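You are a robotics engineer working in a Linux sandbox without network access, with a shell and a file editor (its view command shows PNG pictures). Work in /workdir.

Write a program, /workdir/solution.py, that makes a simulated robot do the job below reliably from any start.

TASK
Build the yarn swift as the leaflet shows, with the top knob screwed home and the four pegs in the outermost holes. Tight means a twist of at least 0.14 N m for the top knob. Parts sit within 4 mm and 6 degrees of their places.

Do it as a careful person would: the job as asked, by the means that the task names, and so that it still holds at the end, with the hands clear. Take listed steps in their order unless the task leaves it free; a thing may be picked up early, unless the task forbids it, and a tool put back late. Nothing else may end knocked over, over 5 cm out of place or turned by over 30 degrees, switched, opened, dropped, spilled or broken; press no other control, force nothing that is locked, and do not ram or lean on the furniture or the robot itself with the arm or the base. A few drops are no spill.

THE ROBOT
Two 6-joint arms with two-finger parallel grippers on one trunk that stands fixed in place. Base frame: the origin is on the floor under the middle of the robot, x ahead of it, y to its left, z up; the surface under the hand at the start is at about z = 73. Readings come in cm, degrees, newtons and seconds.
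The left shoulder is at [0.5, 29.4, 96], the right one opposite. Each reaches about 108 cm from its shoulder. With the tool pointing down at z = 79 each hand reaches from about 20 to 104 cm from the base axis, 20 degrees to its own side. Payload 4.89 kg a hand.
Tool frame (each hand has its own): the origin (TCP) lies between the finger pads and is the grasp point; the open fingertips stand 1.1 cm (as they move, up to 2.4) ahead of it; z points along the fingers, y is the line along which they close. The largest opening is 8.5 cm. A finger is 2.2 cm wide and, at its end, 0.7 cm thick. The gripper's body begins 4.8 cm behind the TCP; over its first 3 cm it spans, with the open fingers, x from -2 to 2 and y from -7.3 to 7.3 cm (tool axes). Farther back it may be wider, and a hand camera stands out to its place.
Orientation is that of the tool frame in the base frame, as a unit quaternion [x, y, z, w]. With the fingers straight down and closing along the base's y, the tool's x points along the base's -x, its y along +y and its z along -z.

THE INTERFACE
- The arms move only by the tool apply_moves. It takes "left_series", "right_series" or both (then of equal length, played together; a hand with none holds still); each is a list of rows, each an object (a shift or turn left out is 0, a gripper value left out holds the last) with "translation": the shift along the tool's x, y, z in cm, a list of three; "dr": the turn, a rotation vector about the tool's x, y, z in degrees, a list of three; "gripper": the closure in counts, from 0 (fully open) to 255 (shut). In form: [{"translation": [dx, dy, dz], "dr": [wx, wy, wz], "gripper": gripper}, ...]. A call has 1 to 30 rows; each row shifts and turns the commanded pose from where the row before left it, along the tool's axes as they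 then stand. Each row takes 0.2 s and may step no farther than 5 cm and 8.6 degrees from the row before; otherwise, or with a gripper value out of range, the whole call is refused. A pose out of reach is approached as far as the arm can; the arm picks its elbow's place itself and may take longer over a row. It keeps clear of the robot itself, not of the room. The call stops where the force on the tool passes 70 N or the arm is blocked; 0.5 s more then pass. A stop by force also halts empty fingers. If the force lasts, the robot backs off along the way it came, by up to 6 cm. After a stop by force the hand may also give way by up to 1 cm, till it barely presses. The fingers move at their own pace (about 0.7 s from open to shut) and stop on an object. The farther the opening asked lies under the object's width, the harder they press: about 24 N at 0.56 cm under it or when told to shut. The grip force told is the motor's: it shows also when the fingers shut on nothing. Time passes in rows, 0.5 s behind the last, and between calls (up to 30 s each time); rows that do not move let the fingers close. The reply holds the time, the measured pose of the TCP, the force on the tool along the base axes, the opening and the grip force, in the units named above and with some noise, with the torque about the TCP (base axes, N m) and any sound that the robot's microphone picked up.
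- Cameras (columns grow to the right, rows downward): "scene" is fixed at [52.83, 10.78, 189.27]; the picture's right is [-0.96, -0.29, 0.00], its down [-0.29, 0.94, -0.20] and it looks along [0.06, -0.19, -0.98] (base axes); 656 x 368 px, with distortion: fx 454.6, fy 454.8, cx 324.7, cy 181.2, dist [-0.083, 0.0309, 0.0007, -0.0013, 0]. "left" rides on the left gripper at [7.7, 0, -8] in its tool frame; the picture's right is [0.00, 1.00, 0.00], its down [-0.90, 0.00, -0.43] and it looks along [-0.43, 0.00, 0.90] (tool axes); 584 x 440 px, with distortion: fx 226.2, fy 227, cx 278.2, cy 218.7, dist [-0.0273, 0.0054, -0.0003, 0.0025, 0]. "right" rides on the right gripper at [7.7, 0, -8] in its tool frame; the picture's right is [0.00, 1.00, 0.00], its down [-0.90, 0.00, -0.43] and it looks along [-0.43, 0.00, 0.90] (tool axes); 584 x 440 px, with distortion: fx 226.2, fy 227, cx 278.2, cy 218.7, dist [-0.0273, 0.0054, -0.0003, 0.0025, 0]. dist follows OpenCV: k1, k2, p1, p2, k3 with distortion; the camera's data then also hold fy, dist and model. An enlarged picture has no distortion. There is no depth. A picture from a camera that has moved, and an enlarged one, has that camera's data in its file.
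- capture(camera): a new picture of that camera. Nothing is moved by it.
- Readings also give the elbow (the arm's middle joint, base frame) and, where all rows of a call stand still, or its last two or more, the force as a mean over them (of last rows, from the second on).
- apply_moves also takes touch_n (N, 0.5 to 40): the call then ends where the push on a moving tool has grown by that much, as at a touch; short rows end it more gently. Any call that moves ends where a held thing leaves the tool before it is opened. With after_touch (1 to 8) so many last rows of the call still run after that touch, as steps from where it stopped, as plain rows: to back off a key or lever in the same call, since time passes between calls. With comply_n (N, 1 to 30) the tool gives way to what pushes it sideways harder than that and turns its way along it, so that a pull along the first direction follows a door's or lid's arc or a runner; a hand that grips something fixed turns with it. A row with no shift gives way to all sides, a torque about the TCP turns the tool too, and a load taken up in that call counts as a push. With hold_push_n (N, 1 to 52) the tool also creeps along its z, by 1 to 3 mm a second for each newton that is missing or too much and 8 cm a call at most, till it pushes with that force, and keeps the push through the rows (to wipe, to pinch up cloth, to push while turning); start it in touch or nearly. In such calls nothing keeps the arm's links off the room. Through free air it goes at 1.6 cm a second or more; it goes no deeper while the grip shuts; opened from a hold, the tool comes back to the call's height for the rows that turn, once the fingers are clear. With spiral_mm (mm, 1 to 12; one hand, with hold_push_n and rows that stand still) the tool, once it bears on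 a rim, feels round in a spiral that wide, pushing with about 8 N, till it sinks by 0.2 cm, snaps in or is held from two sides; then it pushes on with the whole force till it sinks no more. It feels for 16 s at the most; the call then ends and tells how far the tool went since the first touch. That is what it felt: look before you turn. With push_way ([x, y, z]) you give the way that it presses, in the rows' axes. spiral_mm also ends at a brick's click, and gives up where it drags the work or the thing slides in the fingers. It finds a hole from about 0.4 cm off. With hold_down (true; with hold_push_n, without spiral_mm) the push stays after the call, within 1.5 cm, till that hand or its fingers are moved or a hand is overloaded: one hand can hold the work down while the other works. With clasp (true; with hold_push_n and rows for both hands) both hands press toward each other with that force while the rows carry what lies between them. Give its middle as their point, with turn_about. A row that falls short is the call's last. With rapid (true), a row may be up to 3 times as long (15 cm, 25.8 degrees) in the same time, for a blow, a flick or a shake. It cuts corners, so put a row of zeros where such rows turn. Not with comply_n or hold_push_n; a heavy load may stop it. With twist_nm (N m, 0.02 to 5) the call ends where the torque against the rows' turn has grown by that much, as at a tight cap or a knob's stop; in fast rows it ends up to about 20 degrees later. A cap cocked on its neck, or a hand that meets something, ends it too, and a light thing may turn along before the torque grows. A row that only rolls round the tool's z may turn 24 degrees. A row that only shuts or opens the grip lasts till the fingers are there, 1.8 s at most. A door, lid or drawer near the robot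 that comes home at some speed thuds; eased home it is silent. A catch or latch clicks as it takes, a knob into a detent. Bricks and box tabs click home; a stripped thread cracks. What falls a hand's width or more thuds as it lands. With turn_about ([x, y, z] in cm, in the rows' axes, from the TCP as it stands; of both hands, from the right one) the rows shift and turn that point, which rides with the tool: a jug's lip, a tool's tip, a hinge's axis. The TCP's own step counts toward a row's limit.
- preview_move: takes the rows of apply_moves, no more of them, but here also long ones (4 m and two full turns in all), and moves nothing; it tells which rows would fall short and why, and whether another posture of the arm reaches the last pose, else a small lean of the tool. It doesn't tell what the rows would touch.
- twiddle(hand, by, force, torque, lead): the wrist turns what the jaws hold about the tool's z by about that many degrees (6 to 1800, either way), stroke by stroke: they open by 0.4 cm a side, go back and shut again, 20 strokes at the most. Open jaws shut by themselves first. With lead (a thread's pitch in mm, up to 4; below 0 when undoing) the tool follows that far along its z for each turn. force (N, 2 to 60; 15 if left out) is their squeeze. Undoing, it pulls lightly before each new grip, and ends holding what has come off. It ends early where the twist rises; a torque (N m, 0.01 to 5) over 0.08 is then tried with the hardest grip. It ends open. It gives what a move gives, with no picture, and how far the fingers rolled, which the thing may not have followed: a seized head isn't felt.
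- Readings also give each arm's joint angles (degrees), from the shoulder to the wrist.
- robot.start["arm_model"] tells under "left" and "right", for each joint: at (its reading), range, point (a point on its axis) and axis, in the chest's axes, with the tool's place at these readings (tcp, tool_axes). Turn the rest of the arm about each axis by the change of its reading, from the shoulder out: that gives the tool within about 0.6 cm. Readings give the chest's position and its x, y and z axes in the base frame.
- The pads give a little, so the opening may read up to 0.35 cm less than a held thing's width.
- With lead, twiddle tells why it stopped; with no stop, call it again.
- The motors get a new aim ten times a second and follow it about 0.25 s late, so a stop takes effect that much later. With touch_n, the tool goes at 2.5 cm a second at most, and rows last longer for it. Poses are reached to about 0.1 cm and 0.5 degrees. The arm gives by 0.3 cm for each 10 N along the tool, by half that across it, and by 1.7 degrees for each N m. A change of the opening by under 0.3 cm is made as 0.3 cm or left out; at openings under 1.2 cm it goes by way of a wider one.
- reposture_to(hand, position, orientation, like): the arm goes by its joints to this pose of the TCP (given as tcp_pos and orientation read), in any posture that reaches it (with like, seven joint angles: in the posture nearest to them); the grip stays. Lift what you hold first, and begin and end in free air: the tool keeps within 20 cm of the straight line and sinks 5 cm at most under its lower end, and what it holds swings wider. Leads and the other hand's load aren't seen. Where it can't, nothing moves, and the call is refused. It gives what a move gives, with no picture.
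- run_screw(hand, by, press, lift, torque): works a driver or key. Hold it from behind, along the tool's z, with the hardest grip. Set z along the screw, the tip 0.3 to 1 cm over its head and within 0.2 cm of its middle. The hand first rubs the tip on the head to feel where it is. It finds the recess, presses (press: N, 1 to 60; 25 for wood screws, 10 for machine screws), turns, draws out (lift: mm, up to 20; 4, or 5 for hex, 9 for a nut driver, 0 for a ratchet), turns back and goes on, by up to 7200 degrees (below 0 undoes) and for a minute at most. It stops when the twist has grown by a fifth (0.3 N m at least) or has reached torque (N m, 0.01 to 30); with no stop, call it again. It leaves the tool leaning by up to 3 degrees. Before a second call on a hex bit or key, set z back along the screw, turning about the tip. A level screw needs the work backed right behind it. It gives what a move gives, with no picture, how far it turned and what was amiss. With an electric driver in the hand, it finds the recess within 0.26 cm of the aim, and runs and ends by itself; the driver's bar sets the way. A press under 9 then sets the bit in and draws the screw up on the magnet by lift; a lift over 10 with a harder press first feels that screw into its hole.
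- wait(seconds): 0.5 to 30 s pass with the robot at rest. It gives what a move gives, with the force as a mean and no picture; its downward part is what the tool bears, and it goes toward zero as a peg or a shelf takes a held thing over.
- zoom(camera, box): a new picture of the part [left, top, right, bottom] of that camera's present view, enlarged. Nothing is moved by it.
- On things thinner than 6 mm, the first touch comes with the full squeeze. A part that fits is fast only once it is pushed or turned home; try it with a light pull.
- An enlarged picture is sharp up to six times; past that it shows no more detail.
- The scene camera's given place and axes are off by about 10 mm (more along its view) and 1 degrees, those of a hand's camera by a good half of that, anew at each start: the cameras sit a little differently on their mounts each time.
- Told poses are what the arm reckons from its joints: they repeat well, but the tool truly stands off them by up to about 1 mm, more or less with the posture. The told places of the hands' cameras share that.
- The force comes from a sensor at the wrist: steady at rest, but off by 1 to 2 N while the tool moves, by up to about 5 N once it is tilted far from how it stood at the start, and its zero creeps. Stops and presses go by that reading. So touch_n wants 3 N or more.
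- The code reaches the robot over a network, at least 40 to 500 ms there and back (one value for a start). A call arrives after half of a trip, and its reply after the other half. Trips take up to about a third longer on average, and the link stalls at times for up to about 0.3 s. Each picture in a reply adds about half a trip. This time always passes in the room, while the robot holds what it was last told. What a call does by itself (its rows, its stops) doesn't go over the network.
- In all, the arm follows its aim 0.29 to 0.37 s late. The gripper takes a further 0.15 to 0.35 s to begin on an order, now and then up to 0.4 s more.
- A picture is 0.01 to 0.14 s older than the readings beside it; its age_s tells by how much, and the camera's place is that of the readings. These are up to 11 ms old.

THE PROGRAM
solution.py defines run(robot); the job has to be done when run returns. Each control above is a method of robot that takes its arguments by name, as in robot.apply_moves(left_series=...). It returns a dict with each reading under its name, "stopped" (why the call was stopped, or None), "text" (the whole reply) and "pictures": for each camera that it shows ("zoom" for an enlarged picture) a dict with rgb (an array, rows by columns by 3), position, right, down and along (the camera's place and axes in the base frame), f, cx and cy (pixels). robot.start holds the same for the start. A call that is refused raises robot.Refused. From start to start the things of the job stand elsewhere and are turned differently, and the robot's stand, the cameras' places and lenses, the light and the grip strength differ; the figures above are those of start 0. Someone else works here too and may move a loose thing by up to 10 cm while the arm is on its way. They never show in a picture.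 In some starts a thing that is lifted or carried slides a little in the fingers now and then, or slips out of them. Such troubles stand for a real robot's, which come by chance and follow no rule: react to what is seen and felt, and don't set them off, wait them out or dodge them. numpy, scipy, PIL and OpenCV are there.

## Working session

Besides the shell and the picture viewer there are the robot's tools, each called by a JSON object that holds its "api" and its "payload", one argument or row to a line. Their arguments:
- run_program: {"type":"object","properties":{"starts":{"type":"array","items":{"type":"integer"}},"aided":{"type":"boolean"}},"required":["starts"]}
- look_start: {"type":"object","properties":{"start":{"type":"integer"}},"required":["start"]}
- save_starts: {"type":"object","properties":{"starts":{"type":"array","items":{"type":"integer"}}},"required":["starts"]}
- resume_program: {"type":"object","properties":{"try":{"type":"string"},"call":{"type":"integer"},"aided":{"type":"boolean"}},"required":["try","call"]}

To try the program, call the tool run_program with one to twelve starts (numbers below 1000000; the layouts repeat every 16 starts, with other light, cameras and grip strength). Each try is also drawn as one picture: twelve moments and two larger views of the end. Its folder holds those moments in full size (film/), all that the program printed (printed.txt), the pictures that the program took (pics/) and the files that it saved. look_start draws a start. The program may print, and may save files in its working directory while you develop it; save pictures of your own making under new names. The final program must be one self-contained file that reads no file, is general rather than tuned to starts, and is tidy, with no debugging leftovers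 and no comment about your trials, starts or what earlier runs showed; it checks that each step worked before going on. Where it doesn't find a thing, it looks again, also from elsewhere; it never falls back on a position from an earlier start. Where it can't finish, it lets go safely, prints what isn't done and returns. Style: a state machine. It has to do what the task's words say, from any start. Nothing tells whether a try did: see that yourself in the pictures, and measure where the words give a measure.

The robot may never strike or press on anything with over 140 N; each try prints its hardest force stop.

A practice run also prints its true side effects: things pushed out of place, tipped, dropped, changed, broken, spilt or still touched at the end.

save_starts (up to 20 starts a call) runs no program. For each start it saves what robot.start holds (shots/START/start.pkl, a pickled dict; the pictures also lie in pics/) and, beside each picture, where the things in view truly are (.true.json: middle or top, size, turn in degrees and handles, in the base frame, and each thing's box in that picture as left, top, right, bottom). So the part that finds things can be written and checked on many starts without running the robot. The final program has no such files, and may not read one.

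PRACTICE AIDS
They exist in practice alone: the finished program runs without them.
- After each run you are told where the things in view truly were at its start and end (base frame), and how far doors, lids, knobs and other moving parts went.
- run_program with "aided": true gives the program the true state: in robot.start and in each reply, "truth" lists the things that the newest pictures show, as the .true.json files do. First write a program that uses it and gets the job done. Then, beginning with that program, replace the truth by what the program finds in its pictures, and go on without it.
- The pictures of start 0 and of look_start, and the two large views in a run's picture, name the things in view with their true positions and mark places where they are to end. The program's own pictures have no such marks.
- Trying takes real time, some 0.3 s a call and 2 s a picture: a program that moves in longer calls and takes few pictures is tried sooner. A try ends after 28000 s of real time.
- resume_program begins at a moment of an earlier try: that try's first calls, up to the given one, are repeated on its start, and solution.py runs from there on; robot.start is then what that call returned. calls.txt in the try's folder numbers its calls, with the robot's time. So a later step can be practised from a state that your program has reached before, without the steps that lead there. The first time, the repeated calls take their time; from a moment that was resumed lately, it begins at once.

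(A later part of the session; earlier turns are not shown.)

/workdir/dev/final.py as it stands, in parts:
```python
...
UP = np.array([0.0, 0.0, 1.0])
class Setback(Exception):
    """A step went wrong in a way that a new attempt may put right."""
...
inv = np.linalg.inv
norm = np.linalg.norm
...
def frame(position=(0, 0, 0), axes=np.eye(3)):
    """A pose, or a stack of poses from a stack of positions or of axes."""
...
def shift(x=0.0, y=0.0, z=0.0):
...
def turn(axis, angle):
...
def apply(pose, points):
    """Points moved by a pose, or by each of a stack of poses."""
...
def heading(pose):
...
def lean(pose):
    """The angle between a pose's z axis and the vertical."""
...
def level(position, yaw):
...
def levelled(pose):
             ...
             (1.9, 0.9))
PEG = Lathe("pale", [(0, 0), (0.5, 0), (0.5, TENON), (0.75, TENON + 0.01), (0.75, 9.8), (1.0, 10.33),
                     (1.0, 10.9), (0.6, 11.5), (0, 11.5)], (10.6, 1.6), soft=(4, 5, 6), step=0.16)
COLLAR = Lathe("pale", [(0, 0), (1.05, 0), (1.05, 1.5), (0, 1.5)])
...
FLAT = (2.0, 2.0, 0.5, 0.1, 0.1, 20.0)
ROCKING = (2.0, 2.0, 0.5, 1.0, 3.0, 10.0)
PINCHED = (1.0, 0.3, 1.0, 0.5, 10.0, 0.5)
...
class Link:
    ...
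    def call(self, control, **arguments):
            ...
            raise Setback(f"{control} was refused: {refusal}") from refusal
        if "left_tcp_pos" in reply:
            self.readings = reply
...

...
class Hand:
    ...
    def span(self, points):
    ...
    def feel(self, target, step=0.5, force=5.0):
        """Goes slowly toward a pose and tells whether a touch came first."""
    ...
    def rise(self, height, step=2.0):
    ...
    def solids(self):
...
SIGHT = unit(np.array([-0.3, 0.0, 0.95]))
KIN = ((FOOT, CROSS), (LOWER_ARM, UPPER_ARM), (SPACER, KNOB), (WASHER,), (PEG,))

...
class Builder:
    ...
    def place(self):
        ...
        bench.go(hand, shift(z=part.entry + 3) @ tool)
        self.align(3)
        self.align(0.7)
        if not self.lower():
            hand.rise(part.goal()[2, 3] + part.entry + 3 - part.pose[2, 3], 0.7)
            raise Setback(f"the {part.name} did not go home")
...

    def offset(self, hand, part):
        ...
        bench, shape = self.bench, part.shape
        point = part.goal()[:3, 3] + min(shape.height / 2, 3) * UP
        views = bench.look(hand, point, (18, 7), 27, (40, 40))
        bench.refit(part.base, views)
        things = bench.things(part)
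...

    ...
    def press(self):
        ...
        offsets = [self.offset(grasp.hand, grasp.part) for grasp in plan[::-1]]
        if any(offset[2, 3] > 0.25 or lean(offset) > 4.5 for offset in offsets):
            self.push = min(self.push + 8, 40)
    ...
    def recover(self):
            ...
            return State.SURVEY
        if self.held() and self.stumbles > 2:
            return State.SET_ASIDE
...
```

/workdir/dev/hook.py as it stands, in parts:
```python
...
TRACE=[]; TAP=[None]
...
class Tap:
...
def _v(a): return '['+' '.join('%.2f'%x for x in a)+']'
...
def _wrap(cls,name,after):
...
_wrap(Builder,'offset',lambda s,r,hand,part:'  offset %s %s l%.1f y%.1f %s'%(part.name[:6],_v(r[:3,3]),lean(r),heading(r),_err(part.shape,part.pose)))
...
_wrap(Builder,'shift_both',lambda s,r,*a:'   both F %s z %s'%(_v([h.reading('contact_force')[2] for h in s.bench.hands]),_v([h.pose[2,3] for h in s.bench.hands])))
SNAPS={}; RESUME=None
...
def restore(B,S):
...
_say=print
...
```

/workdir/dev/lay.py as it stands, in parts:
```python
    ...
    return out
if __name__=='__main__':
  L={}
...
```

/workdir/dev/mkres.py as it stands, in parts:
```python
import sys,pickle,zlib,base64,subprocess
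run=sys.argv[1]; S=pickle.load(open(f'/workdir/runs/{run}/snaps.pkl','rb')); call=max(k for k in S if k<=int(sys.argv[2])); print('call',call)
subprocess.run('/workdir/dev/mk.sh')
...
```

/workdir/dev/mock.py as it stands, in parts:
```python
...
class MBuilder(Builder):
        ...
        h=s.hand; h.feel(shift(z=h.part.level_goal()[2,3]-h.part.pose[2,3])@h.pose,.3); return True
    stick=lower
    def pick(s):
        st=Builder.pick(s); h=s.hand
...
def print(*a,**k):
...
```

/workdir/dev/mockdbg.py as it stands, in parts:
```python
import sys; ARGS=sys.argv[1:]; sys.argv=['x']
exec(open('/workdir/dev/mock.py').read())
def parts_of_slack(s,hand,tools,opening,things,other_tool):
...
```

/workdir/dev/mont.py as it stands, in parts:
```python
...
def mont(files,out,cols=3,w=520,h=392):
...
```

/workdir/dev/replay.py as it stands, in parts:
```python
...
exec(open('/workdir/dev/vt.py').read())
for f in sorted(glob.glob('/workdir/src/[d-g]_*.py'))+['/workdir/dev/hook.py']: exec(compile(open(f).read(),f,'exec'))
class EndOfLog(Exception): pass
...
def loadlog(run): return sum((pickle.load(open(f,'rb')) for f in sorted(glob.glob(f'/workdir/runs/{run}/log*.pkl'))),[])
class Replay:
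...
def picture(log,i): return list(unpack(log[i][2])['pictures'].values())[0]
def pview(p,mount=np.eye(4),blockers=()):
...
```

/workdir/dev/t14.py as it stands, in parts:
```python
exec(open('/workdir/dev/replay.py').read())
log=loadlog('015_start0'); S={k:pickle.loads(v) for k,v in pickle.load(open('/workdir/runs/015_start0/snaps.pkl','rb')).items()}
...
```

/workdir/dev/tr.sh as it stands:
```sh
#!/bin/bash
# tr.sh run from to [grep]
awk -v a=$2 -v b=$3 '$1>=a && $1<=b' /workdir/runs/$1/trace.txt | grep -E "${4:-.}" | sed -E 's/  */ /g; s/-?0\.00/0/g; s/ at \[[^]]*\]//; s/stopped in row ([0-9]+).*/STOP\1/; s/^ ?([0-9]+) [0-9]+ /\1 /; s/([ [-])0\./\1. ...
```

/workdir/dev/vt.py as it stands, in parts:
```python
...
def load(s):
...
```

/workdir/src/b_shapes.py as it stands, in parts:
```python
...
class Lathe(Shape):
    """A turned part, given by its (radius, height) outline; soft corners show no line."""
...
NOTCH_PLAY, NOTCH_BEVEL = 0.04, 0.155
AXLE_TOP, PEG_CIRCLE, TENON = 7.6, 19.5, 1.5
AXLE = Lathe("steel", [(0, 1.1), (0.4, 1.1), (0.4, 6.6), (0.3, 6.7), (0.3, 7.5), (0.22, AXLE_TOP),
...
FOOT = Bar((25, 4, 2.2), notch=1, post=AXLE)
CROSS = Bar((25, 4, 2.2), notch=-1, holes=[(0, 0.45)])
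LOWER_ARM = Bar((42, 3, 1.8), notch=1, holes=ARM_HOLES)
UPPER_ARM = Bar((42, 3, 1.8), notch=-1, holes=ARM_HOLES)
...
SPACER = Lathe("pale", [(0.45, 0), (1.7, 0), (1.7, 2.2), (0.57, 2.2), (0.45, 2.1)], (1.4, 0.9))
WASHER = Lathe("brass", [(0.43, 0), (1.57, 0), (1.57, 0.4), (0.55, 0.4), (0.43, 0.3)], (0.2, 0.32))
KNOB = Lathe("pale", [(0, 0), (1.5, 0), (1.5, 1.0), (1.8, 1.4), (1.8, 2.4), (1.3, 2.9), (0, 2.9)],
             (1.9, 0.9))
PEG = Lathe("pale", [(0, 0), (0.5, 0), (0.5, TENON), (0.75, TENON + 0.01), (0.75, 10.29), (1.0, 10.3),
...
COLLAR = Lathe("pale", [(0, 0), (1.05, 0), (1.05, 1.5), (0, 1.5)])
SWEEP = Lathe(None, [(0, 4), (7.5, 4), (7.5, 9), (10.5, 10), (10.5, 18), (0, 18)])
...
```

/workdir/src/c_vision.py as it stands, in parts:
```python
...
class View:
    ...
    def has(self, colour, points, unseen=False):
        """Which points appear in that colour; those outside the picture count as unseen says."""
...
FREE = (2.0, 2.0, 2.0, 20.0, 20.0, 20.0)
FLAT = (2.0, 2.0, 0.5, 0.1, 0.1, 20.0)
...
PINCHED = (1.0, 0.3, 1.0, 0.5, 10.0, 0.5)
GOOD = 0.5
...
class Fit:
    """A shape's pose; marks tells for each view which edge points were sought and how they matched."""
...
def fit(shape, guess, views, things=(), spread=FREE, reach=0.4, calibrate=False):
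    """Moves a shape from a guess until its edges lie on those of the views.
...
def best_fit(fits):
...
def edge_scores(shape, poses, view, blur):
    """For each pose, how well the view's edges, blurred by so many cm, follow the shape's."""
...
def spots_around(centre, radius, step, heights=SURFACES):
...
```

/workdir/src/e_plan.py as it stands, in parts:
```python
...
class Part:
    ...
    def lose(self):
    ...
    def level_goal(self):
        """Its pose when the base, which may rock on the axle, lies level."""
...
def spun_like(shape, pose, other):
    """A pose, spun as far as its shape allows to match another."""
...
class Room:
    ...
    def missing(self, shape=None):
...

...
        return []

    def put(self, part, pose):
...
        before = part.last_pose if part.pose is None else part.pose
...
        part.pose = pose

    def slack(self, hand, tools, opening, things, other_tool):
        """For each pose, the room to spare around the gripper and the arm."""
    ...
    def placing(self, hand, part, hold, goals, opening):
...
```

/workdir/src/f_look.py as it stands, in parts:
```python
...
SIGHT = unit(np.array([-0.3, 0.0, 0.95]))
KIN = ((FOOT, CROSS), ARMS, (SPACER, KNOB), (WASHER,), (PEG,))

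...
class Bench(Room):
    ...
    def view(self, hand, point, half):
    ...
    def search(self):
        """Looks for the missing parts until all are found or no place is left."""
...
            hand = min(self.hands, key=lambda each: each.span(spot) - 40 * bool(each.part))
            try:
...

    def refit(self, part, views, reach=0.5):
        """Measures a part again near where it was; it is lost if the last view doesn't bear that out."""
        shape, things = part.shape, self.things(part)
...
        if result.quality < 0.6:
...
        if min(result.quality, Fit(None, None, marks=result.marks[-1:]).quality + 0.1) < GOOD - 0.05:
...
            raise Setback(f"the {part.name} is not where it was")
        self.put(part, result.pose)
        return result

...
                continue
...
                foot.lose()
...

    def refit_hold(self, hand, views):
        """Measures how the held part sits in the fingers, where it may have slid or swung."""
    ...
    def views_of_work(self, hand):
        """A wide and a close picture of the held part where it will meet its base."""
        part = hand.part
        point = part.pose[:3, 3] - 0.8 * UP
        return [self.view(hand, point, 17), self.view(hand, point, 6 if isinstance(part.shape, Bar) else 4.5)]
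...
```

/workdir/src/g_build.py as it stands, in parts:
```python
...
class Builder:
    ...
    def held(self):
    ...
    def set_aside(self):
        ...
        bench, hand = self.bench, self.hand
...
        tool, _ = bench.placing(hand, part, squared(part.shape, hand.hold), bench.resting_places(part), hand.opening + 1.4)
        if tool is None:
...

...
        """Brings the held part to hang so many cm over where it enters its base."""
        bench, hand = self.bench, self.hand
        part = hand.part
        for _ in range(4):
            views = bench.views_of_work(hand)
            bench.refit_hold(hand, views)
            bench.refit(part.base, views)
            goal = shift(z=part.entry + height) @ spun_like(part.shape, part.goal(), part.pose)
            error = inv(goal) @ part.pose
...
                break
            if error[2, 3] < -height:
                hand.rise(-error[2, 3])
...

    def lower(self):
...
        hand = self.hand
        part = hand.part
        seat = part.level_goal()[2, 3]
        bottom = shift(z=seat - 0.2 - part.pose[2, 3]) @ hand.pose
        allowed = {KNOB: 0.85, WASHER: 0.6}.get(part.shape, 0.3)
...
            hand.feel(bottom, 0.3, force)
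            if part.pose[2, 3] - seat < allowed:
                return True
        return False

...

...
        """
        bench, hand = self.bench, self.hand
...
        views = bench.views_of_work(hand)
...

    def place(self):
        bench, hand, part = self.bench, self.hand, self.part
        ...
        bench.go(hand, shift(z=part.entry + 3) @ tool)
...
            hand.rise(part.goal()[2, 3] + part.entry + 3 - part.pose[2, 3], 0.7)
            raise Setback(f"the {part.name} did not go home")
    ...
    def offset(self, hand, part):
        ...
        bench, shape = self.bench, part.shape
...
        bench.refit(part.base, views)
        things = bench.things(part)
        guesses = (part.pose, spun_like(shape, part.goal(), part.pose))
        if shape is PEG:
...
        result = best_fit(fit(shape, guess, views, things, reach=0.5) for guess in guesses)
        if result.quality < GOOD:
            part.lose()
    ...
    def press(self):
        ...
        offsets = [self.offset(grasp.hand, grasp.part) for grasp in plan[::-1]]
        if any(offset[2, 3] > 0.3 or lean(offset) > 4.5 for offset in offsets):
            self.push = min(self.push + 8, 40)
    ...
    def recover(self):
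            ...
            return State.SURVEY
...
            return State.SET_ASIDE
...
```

View /workdir/dev/m.png

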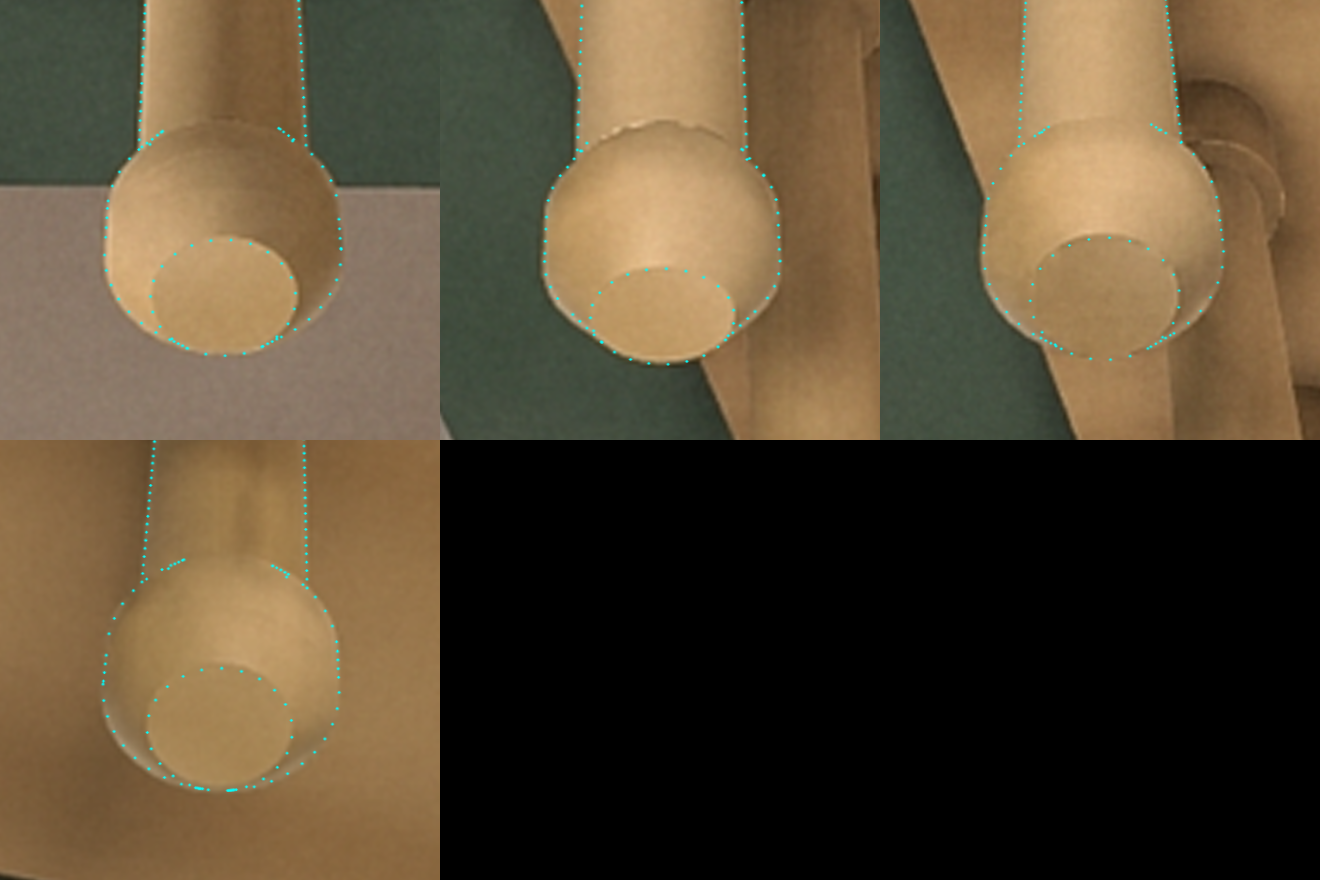

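```bash
cd /workdir && python - <<'E'
def sub(p,*pairs):
    s=open(p).read()
    for a,b in pairs:
        assert s.count(a)==1,(p,a,s.count(a))
        s=s.replace(a,b)
    open(p,'w').write(s)
def between(p,a,b,new):
    s=open(p).read(); i=s.index(a); j=s.index(b,i); open(p,'w').write(s[:i]+new+s[j:])
sub('src/b_shapes.py',('''(0.75, TENON + 0.01), (0.75, 9.8), (1.0, 10.33),
                     (1.0, 10.9), (0.6, 11.5), (0, 11.5)], (10.6, 1.6), soft=(4, 5, 6), step=0.16)''','''(0.75, TENON + 0.01), (0.75, 10.29), (1.0, 10.3),
                     (1.0, 10.9), (0.6, 11.5), (0, 11.5)], (10.6, 1.6), soft=(6,), step=0.16)'''))
between('src/e_plan.py','    def put(self','    def slack(','''    def riders(self, part):
        """The placed parts that go along with the foot or, turning on the axle, with an arm."""
        if part is self.foot:
            return [each for each in self.parts[1:] if each.placed]
        if part.placed and part.shape in ARMS:
            return [each for each in self.parts
                    if each.placed and each is not part and each.shape in (*ARMS, PEG)]
        return []

    def put(self, part, pose):
        """Notes where a part is, and with it its riders."""
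        before = part.last_pose if part.pose is None else part.pose
        if self.riders(part):
            pose = spun_like(part.shape, pose, before)
            change = levelled(pose) @ inv(levelled(before))
            change[2, 3] = 0
            for rider in self.riders(part):
                rider.pose = change @ rider.pose
        part.pose = pose

''')
sub('src/b_shapes.py',('SPACER = Lathe(','ARMS = (LOWER_ARM, UPPER_ARM)\nSPACER = Lathe('))
sub('src/c_vision.py',("ROCKING = (2.0, 2.0, 0.5, 1.0, 3.0, 10.0)","ROCKING = (2.0, 2.0, 0.05, 1.0, 3.0, 10.0)"))
between('src/f_look.py','    def refit(self','    def refit_hold(','''    def refit(self, part, views, reach=0.5):
        """Measures a part again near where it was; it is lost if the last view doesn't bear that out."""
        shape, things = part.shape, self.things(part)
        guesses, spread = [part.pose], FREE
        if part is self.foot:
            guesses, spread = [levelled(part.pose)], FLAT
        elif part.placed and shape in ARMS:
            seated = frame((*part.pose[:2, 3], part.level_goal()[2, 3]), part.pose[:3, :3])
            guesses, spread = [seated, levelled(seated)], ROCKING
        result = best_fit(fit(shape, guess, views, things, spread, reach) for guess in guesses)
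        if result.quality < 0.6:
            nearer = fit(shape, guesses[-1], views, things, spread, 1.5).pose
            result = best_fit([result, fit(shape, nearer, views, things, spread)])
        if min(result.quality, Fit(None, None, marks=result.marks[-1:]).quality + 0.1) < GOOD - 0.05:
            (self.foot if part.placed and shape is not PEG else part).lose()
            raise Setback(f"the {part.name} is not where it was")
        self.put(part, result.pose)
        return result

    def find_swift(self):
        """Finds the begun swift again after it has been shifted or its arms have turned."""
        foot, last = self.foot, self.foot.last_pose
        hand = min(self.hands, key=lambda each: each.span(last[:3, 3]) + 30 * bool(each.part))
        self.put(foot, last)
        views = self.look(hand, last[:3, 3] + 4 * UP, [24], 40, (20, 20))
        feet, arms = ([part for part in self.parts if part.shape in kin and (part.placed or part is foot)]
                      for kin in KIN[:2])
        shifts = spots_around((0, 0), 15, 0.6, [0])
        for bars in (arms, feet):
            if not bars:
                continue
            centre = frame(bars[0].pose[:3, 3])
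            moves = np.vstack([frame(shifts) @ centre @ spin @ inv(centre)
                               for spin in turn("z", np.arange(-46, 47, 2))])
            for bar in bars:
                probes = apply(moves, apply(bar.pose, bar.shape.probes))
                moves = moves[np.mean([view.has("red", probes).mean(1) for view in views], 0) > 0.4]
            if len(moves) == 0:
                foot.lose()
                raise Setback("the swift is not to be seen")
            scores = sum(edge_scores(bar.shape, moves @ bar.pose, view, 0.4) for bar in bars for view in views)
            move = moves[np.argmax(scores)]
            if bars is arms:
                self.put(foot, move @ foot.pose)
            else:
                turned = {rider: rider.pose for rider in self.riders(foot)} if arms else {}
                self.put(foot, move @ foot.pose)
                for rider, pose in turned.items():
                    rider.pose = rider.pose if rider.shape is CROSS else pose
            self.refit(bars[0], views)
            shifts = spots_around((0, 0), 0.6, 0.6, [0])

''')
sub('src/f_look.py',("KIN = ((FOOT, CROSS), (LOWER_ARM, UPPER_ARM),","KIN = ((FOOT, CROSS), ARMS,"),
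('''        """Looks for the missing parts until all are found or no place is left."""
        for spot in self.places_to_look():
''','''        """Looks for the missing parts until all are found or no place is left."""
        if self.foot.pose is None and self.riders(self.foot):
            self.find_swift()
        for spot in self.places_to_look() if self.missing() else ():
'''))
between('src/g_build.py','    def align(self','    def place(self','''    def align(self, height, tolerance):
        """Brings the held part to hang so many cm over where it enters its base."""
        bench, hand = self.bench, self.hand
        part = hand.part
        for _ in range(4):
            views = bench.views_of_work(hand)
            bench.refit_hold(hand, views)
            bench.refit(part.base, views)
            goal = shift(z=part.entry + height) @ spun_like(part.shape, part.goal(), part.pose)
            error = inv(goal) @ part.pose
            askew = max(lean(error), abs(heading(error)))
            if norm(error[:2, 3]) < tolerance and abs(error[2, 3]) < 0.4 and askew < 12 * tolerance:
                break
            if error[2, 3] < -height:
                hand.rise(-error[2, 3])
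            hand.move(goal @ inv(hand.hold), 1.0)

    def lower(self):
        """Slides the held part down the axle and tells whether it has gone as far as it should."""
        hand = self.hand
        part = hand.part
        seat = part.level_goal()[2, 3]
        bottom = shift(z=seat - 0.2 - part.pose[2, 3]) @ hand.pose
        allowed = {KNOB: 0.85, WASHER: 0.6}.get(part.shape, 0.3)
        for force in (5.0, 9.0, 14.0):
            hand.feel(bottom, 0.3, force)
            if part.pose[2, 3] - seat < allowed:
                return True
        return False

    def stick(self):
        """Starts the held peg in its hole and tells whether it sticks there.

        The arm rocks down under the push; it follows the peg back up only if that is in.
        """
        bench, hand = self.bench, self.hand
        peg = hand.part
        rim = shift(z=peg.level_goal()[2, 3] + TENON - peg.pose[2, 3]) @ hand.pose
        hand.feel(shift(z=-1.8) @ rim, 0.25, 3.5)
        hand.move(shift(z=0.25) @ rim, 0.4)
        views = bench.views_of_work(hand)
        bench.refit(peg.base, views)
        bench.refit_hold(hand, views)
        tip = apply(inv(peg.base.pose @ peg.seat), peg.pose[:3, 3])
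        if norm(tip[:2]) > 0.3 or tip[2] > TENON - 0.05:
            return False
        hand.move(shift(z=tip[2] - TENON) @ rim, 0.4)
        return True

''')
sub('src/g_build.py',('''        self.align(3)
        self.align(0.7)
        if not self.lower():
''','''        self.align(3, 0.25)
        self.align(0.7, 0.07)
        if not (self.stick() if part.shape is PEG else self.lower()):
'''),
('''        point = part.goal()[:3, 3] + min(shape.height / 2, 3) * UP
        views = bench.look(hand, point, (18, 7), 27, (40, 40))
''','''        point = part.goal()[:3, 3] + shape.height / 2 * UP
        views = bench.look(hand, point, (20, 7.5), 27, (40, 40))
'''),
('''        result = best_fit(fit(shape, guess, views, things, reach=0.5) for guess in guesses)
''','''        if shape is PEG:
            guesses = [shift(z=height) @ guess for guess in guesses for height in (0, 0.5, 1.0)]
        result = best_fit(fit(shape, guess, views, things, reach=0.5) for guess in guesses)
'''),
('''        part = hand.part
        tool, _ = bench.placing(hand, part, squared''','''        part, self.stumbles = hand.part, 0
        tool, _ = bench.placing(hand, part, squared'''),
("if self.held() and self.stumbles > 2:","if self.held() and self.held().shape is not PEG and self.stumbles > 2:"),
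("offset[2, 3] > 0.25 or lean(offset) > 4.5","offset[2, 3] > 0.3 or lean(offset) > 4.5"),
)
sub('dev/mock.py',("    def pick(s):","    stick=lower\n    def pick(s):"))
sub('dev/hook.py',("_wrap(Builder,'shift_both'","_wrap(Builder,'stick',lambda s,r:'  stick %s tip %s'%(r,_v(apply(inv(s.part.base.pose@s.part.seat),s.part.pose[:3,3]))))\n_wrap(Builder,'shift_both'"))
E
cat > dev/t15.py <<'E'
exec(open('/workdir/dev/replay.py').read())
def offline(run,call,zooms):
    log=loadlog(run); S=pickle.load(open(f'/workdir/runs/{run}/snaps.pkl','rb')); S=pickle.loads(S[max(k for k in S if k<=call)])
    r=Replay(run); tap=TAP[0]=Tap(r); B=Builder(tap); restore(B,S); b=B.bench; vs=[]
    for i in zooms:
        j=i
        while 'left_tcp_pos' not in log[j][2]: j-=1
        b.link.readings=log[j][2]; h=b.hands[log[i][1]['camera']=='right']; tap.truth=log[i][2].get('truth')
        vs.append(pview(picture(log,i),h.mount,[s for e in b.hands for s in e.solids()]))
    return B,b,vs,log
if __name__=='__main__':
    log=loadlog('015_start13'); z=[i for i in range(456,463) if log[i][0]=='zoom']; print(z)
    for d in (np.eye(4),level((6,-4,0),0)):
        B,b,vs,log=offline('015_start13',440,z[::2]); b.put(b.foot,d@b.foot.pose@turn('z',-20*(d[0,3]>0))); b.foot.lose(); b.look=lambda *a:vs; t=time.time(); b.find_swift(); _say(time.time()-t,TRACE[-2:])
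E
python dev/t15.py; python dev/mock.py 13; python dev/mkres.py 015_start0 516 PAT=3
```

```text
== 13
The yarn swift is built.
   site 4/-15 fault 8.5->0.0; cro:L p0 s0; spa:L p-18 s21; was:L p-10 s9; low:L p0 s0; upp:L p0 s0; kno:L p10 s21; peg:L p0 s0; peg:L p0 s0; peg:L p0 s0; peg:L p9 s9
   sim 1154s calls 318 pics 198 cpu 18s
call 515Traceback (most recent call last):
  File "/workdir/dev/t15.py", line 12, in <module>
    log=loadlog('015_start13'); z=[i for i in range(456,463) if log[i][0]=='zoom']; print(z)
                                                                                    ~~~~~^^^
  File "/workdir/dev/hook.py", line 87, in print
    T('> '+str(a[0]))
    ~^^^^^^^^^^^^^^^^
  File "/workdir/dev/hook.py", line 24, in T
    def T(x): TRACE.append('%4d %5.0f %s'%(len(TAP[0].log)-1,TAP[0].t,x))
                                               ^^^^^^^^^^
AttributeError: 'NoneType' object has no attribute 'log'
```

```bash
cd /workdir && echo "print=_say" >> dev/replay.py && python dev/t15.py
```

```text
[458, 459, 461, 462]
2.2418107986450195 ['   0     0   refit lower  q0.77 at [44.83 51.08 78.67] y82 l0.2 E[0.03 -0.02 -0.03] tl0 dy-0.3', '   0     0   refit foot q0.80 at [44.83 51.07 76.78] y39 l0.0 E[0.03 -0.03 -0.02] tl0 dy-0.4']
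2.1706953048706055 ['   0     0   refit lower  q0.77 at [44.83 51.08 78.67] y82 l0.2 E[0.03 -0.02 -0.03] tl0 dy-0.3', '   0     0   refit foot q0.80 at [44.83 51.07 76.78] y39 l0.0 E[0.03 -0.03 -0.02] tl0 dy-0.4']
```

{"api": "resume_program", "payload": {
  "try": "015_start0",
  "call": 515,
  "aided": true
}}

```text
start 0: the program ran to its end; ended at 1678 s after 348 calls; force stops 0; side effects: none; picture: runs/016_start0/film.png
truly, at the start (base frame, cm): swift foot middle [74.1, -0.8, 76.8], turned -100.0 degrees; cross foot middle [45.8, -23.4, 74.9], turned -43.0 degrees; spacer middle [43.7, -30.2, 74.9], turned 37.0 degrees; brass washer middle [40.7, -25.9, 74.9], turned -133.0 degrees; swift arm middle [94.2, 11.3, 75.5], turned -48.0 degrees; swift arm middle [99.2, 15.7, 75.5], turned -48.0 degrees; yarn peg middle [29.3, -22.8, 79.7], turned -133.0 degrees; yarn peg middle [33.7, -26.9, 79.7], turned -133.0 degrees; yarn peg middle [38.1, -31.0, 79.7], turned -133.0 degrees; yarn peg middle [42.5, -35.1, 79.7], turned -133.0 degrees; top knob middle [51.2, -40.5, 75.2], turned 48.0 degrees; parts board middle [41.8, -27.6, 74.3], turned -133.0 degrees
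truly, at the end (base frame, cm): swift foot middle [72.2, 1.5, 76.8], turned -109.0 degrees; cross foot middle [72.2, 1.5, 74.1], turned -20.0 degrees; spacer middle [72.2, 1.6, 76.3], turned 32.0 degrees; brass washer middle [72.2, 1.6, 77.6], turned -104.0 degrees; swift arm middle [72.2, 1.6, 78.7], turned -66.0 degrees; swift arm middle [72.2, 1.6, 78.7], turned 24.0 degrees; yarn peg middle [64.1, 19.3, 83.7], turned -137.0 degrees; yarn peg middle [90.0, 9.6, 83.7], turned -94.0 degrees; yarn peg middle [54.5, -6.4, 83.7], turned -138.0 degrees; yarn peg middle [80.3, -16.2, 83.7], turned -138.0 degrees; top knob middle [72.2, 1.5, 81.1], turned 50.0 degrees
The yarn swift is built.
t 1678 calls 349 cpu 21
```

```bash
cd /workdir; dev/tr.sh 016_start0 0 185 "stick|apply.*z89.[6-9]|both|offset|took|> " | cut -c1-100; dev/tr.sh 016_start0 186 400 "stick|offset|> " | cut -c1-100; python - <<'E'
import cv2
im=cv2.imread('/workdir/runs/016_start0/film.png'); print(im.shape); h=im.shape[0]
cv2.imwrite('/workdir/dev/m.png',cv2.resize(im[int(h*.55):],None,fx=.7,fy=.7,interpolation=cv2.INTER_AREA))
E
```

```text
20 took peg in left ang [119.90 0 0] w1.95
23 PICK peg in the lower arm -> PLACE
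39 stick True tip [-.13 -.09 -.01]
41 PLACE peg in the lower arm -> CHECK
47 offset peg in [0 .01 .80] l1.4 y-.0 y113 l1.3 E[.08 .06 .08] tl1
47 > The peg in the lower arm is on.
47 CHECK peg in the lower arm -> CHOOSE
67 took peg in right ang [164.94 .07 .36] w1.95
70 PICK peg in the lower arm -> PLACE
85 apply r z89.83 F[.6, -.3, 2.3] w1.95 STOP11
89 stick True tip [-.01 .01 1.13]
91 PLACE peg in the lower arm -> CHECK
97 offset peg in [0 0 1.29] l1.2 y-.0 y157 l0.5 E[.04 .03 .14] tl1
97 > The peg in the lower arm is on.
97 CHECK peg in the lower arm -> CHOOSE
126 took peg in left ang [164.93 .85 -1.16] w1.92
139 took peg in right ang [-165.41 .43 -.29] w1.95
140 both F [-.20 .30] z [90.36 90.92]
141 both F [3.80 4.90] z [90.36 90.86]
142 both F [3.70 4.80] z [90.26 90.62]
143 both F [4.20 5.40] z [90.06 90.40]
144 both F [6.00 8.50] z [89.97 90.25]
145 both F [7.60 10.80] z [89.94 90.15]
146 both F [10.20 12.50] z [89.83 90.09]
147 both F [10.80 12.60] z [89.68 89.91]
148 both F [13.10 13.00] z [89.55 89.71]
149 both F [15.80 14.70] z [89.47 89.58]
150 both F [11.40 10.40] z [89.46 89.59]
151 both F [7.50 6.90] z [89.48 89.57]
152 both F [3.90 2.90] z [89.47 89.59]
153 both F [.80 0] z [89.50 89.57]
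164 offset peg in [-.01 -.01 -.02] l1.5 y-.0 y160 l0.8 E[.04 .03 .14] tl1
171 offset peg in [.02 .03 -.06] l0.6 y-.0 y151 l0.1 E[.02 -.02 .12] tl0
171 > Both pegs of the lower arm are home.
171 PRESS peg in the lower arm -> CHOOSE
193 PICK peg in the upper arm -> PLACE
206 stick True tip [.01 -.05 1.04]
208 PLACE peg in the upper arm -> CHECK
214 offset peg in [0 -.01 1.22] l0.7 y-.0 y123 l2.1 E[.04 .03 .06] tl2
214 > The peg in the upper arm is on.
214 CHECK peg in the upper arm -> CHOOSE
239 PICK peg in the upper arm -> PLACE
259 stick True tip [-.08 .02 .86]
261 PLACE peg in the upper arm -> CHECK
267 offset peg in [.02 .01 1.29] l1.1 y0.0 y157 l0.8 E[.02 -.02 .07] tl1
267 > The peg in the upper arm is on.
267 CHECK peg in the upper arm -> CHOOSE
340 offset peg in [-.02 0 0] l0.3 y-.0 y169 l0.4 E[-.02 -.04 .18] tl0
347 offset peg in [-.02 -.05 .03] l0.7 y0.0 y180 l0.3 E[.01 .04 .12] tl0
347 > Both pegs of the upper arm are home.
347 PRESS peg in the upper arm -> CHOOSE
348 > The yarn swift is built.
348 FINISH peg in the upper arm -> DONE
348 > t 1678 calls 349 cpu 21
(1000, 1280, 3)
```

View /workdir/dev/m.png

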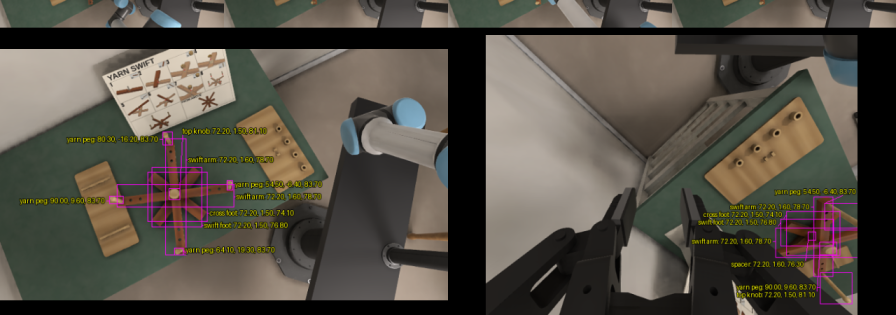

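```bash
cd /workdir && dev/tr.sh 016_start0 30 41 | cut -c1-100; sed -i 's/AXLE_TOP, PEG_CIRCLE, TENON = 7.6, 19.5, 1.5/AXLE_TOP, PEG_CIRCLE, TENON = 7.6, 19.5, 1.6/; s/(1.05, 0), (1.05, 1.5), (0, 1.5)/(1.05, 0), (1.05, TENON), (0, TENON)/' src/b_shapes.py; python - <<'E'
exec(open('/workdir/dev/replay.py').read())
log=loadlog('016_start0'); ims=[]
for i in (35,39,89,47,97,164,171,347):
    while log[i][0]!='zoom': i-=1
    ims.append(picture(log,i)['rgb'][:,:,::-1])
mont(ims,'/workdir/dev/m.png',4,400,301)
E
```

```text
31 hold peg in q0.82 y116 l0.3 E[.01 .08 .19] tl0 in [-.08 .03 11.27]
31 refit lower q0.72 y115 l0.3 E[.01 .02 .04] tl0 dy-.5
34 hold peg in q0.82 y116 l0.3 E[-.01 .10 .17] tl1 in [-.08 .02 11.32]
34 refit lower q0.75 y115 l0.3 E[0 .05 .03] tl0 dy-.4
35 apply l z89.42 F[.5, -.1, 1.5] w1.95 STOP10
38 refit lower q0.76 y115 l2.7 E[.01 -.01 .05] tl2 dy-.1
38 hold peg in q0.81 y116 l0.2 E[.03 .06 .22] tl1 in [-.18 -.01 11.30]
39 stick True tip [-.13 -.09 -.01]
41 PLACE peg in the lower arm -> CHECK
```

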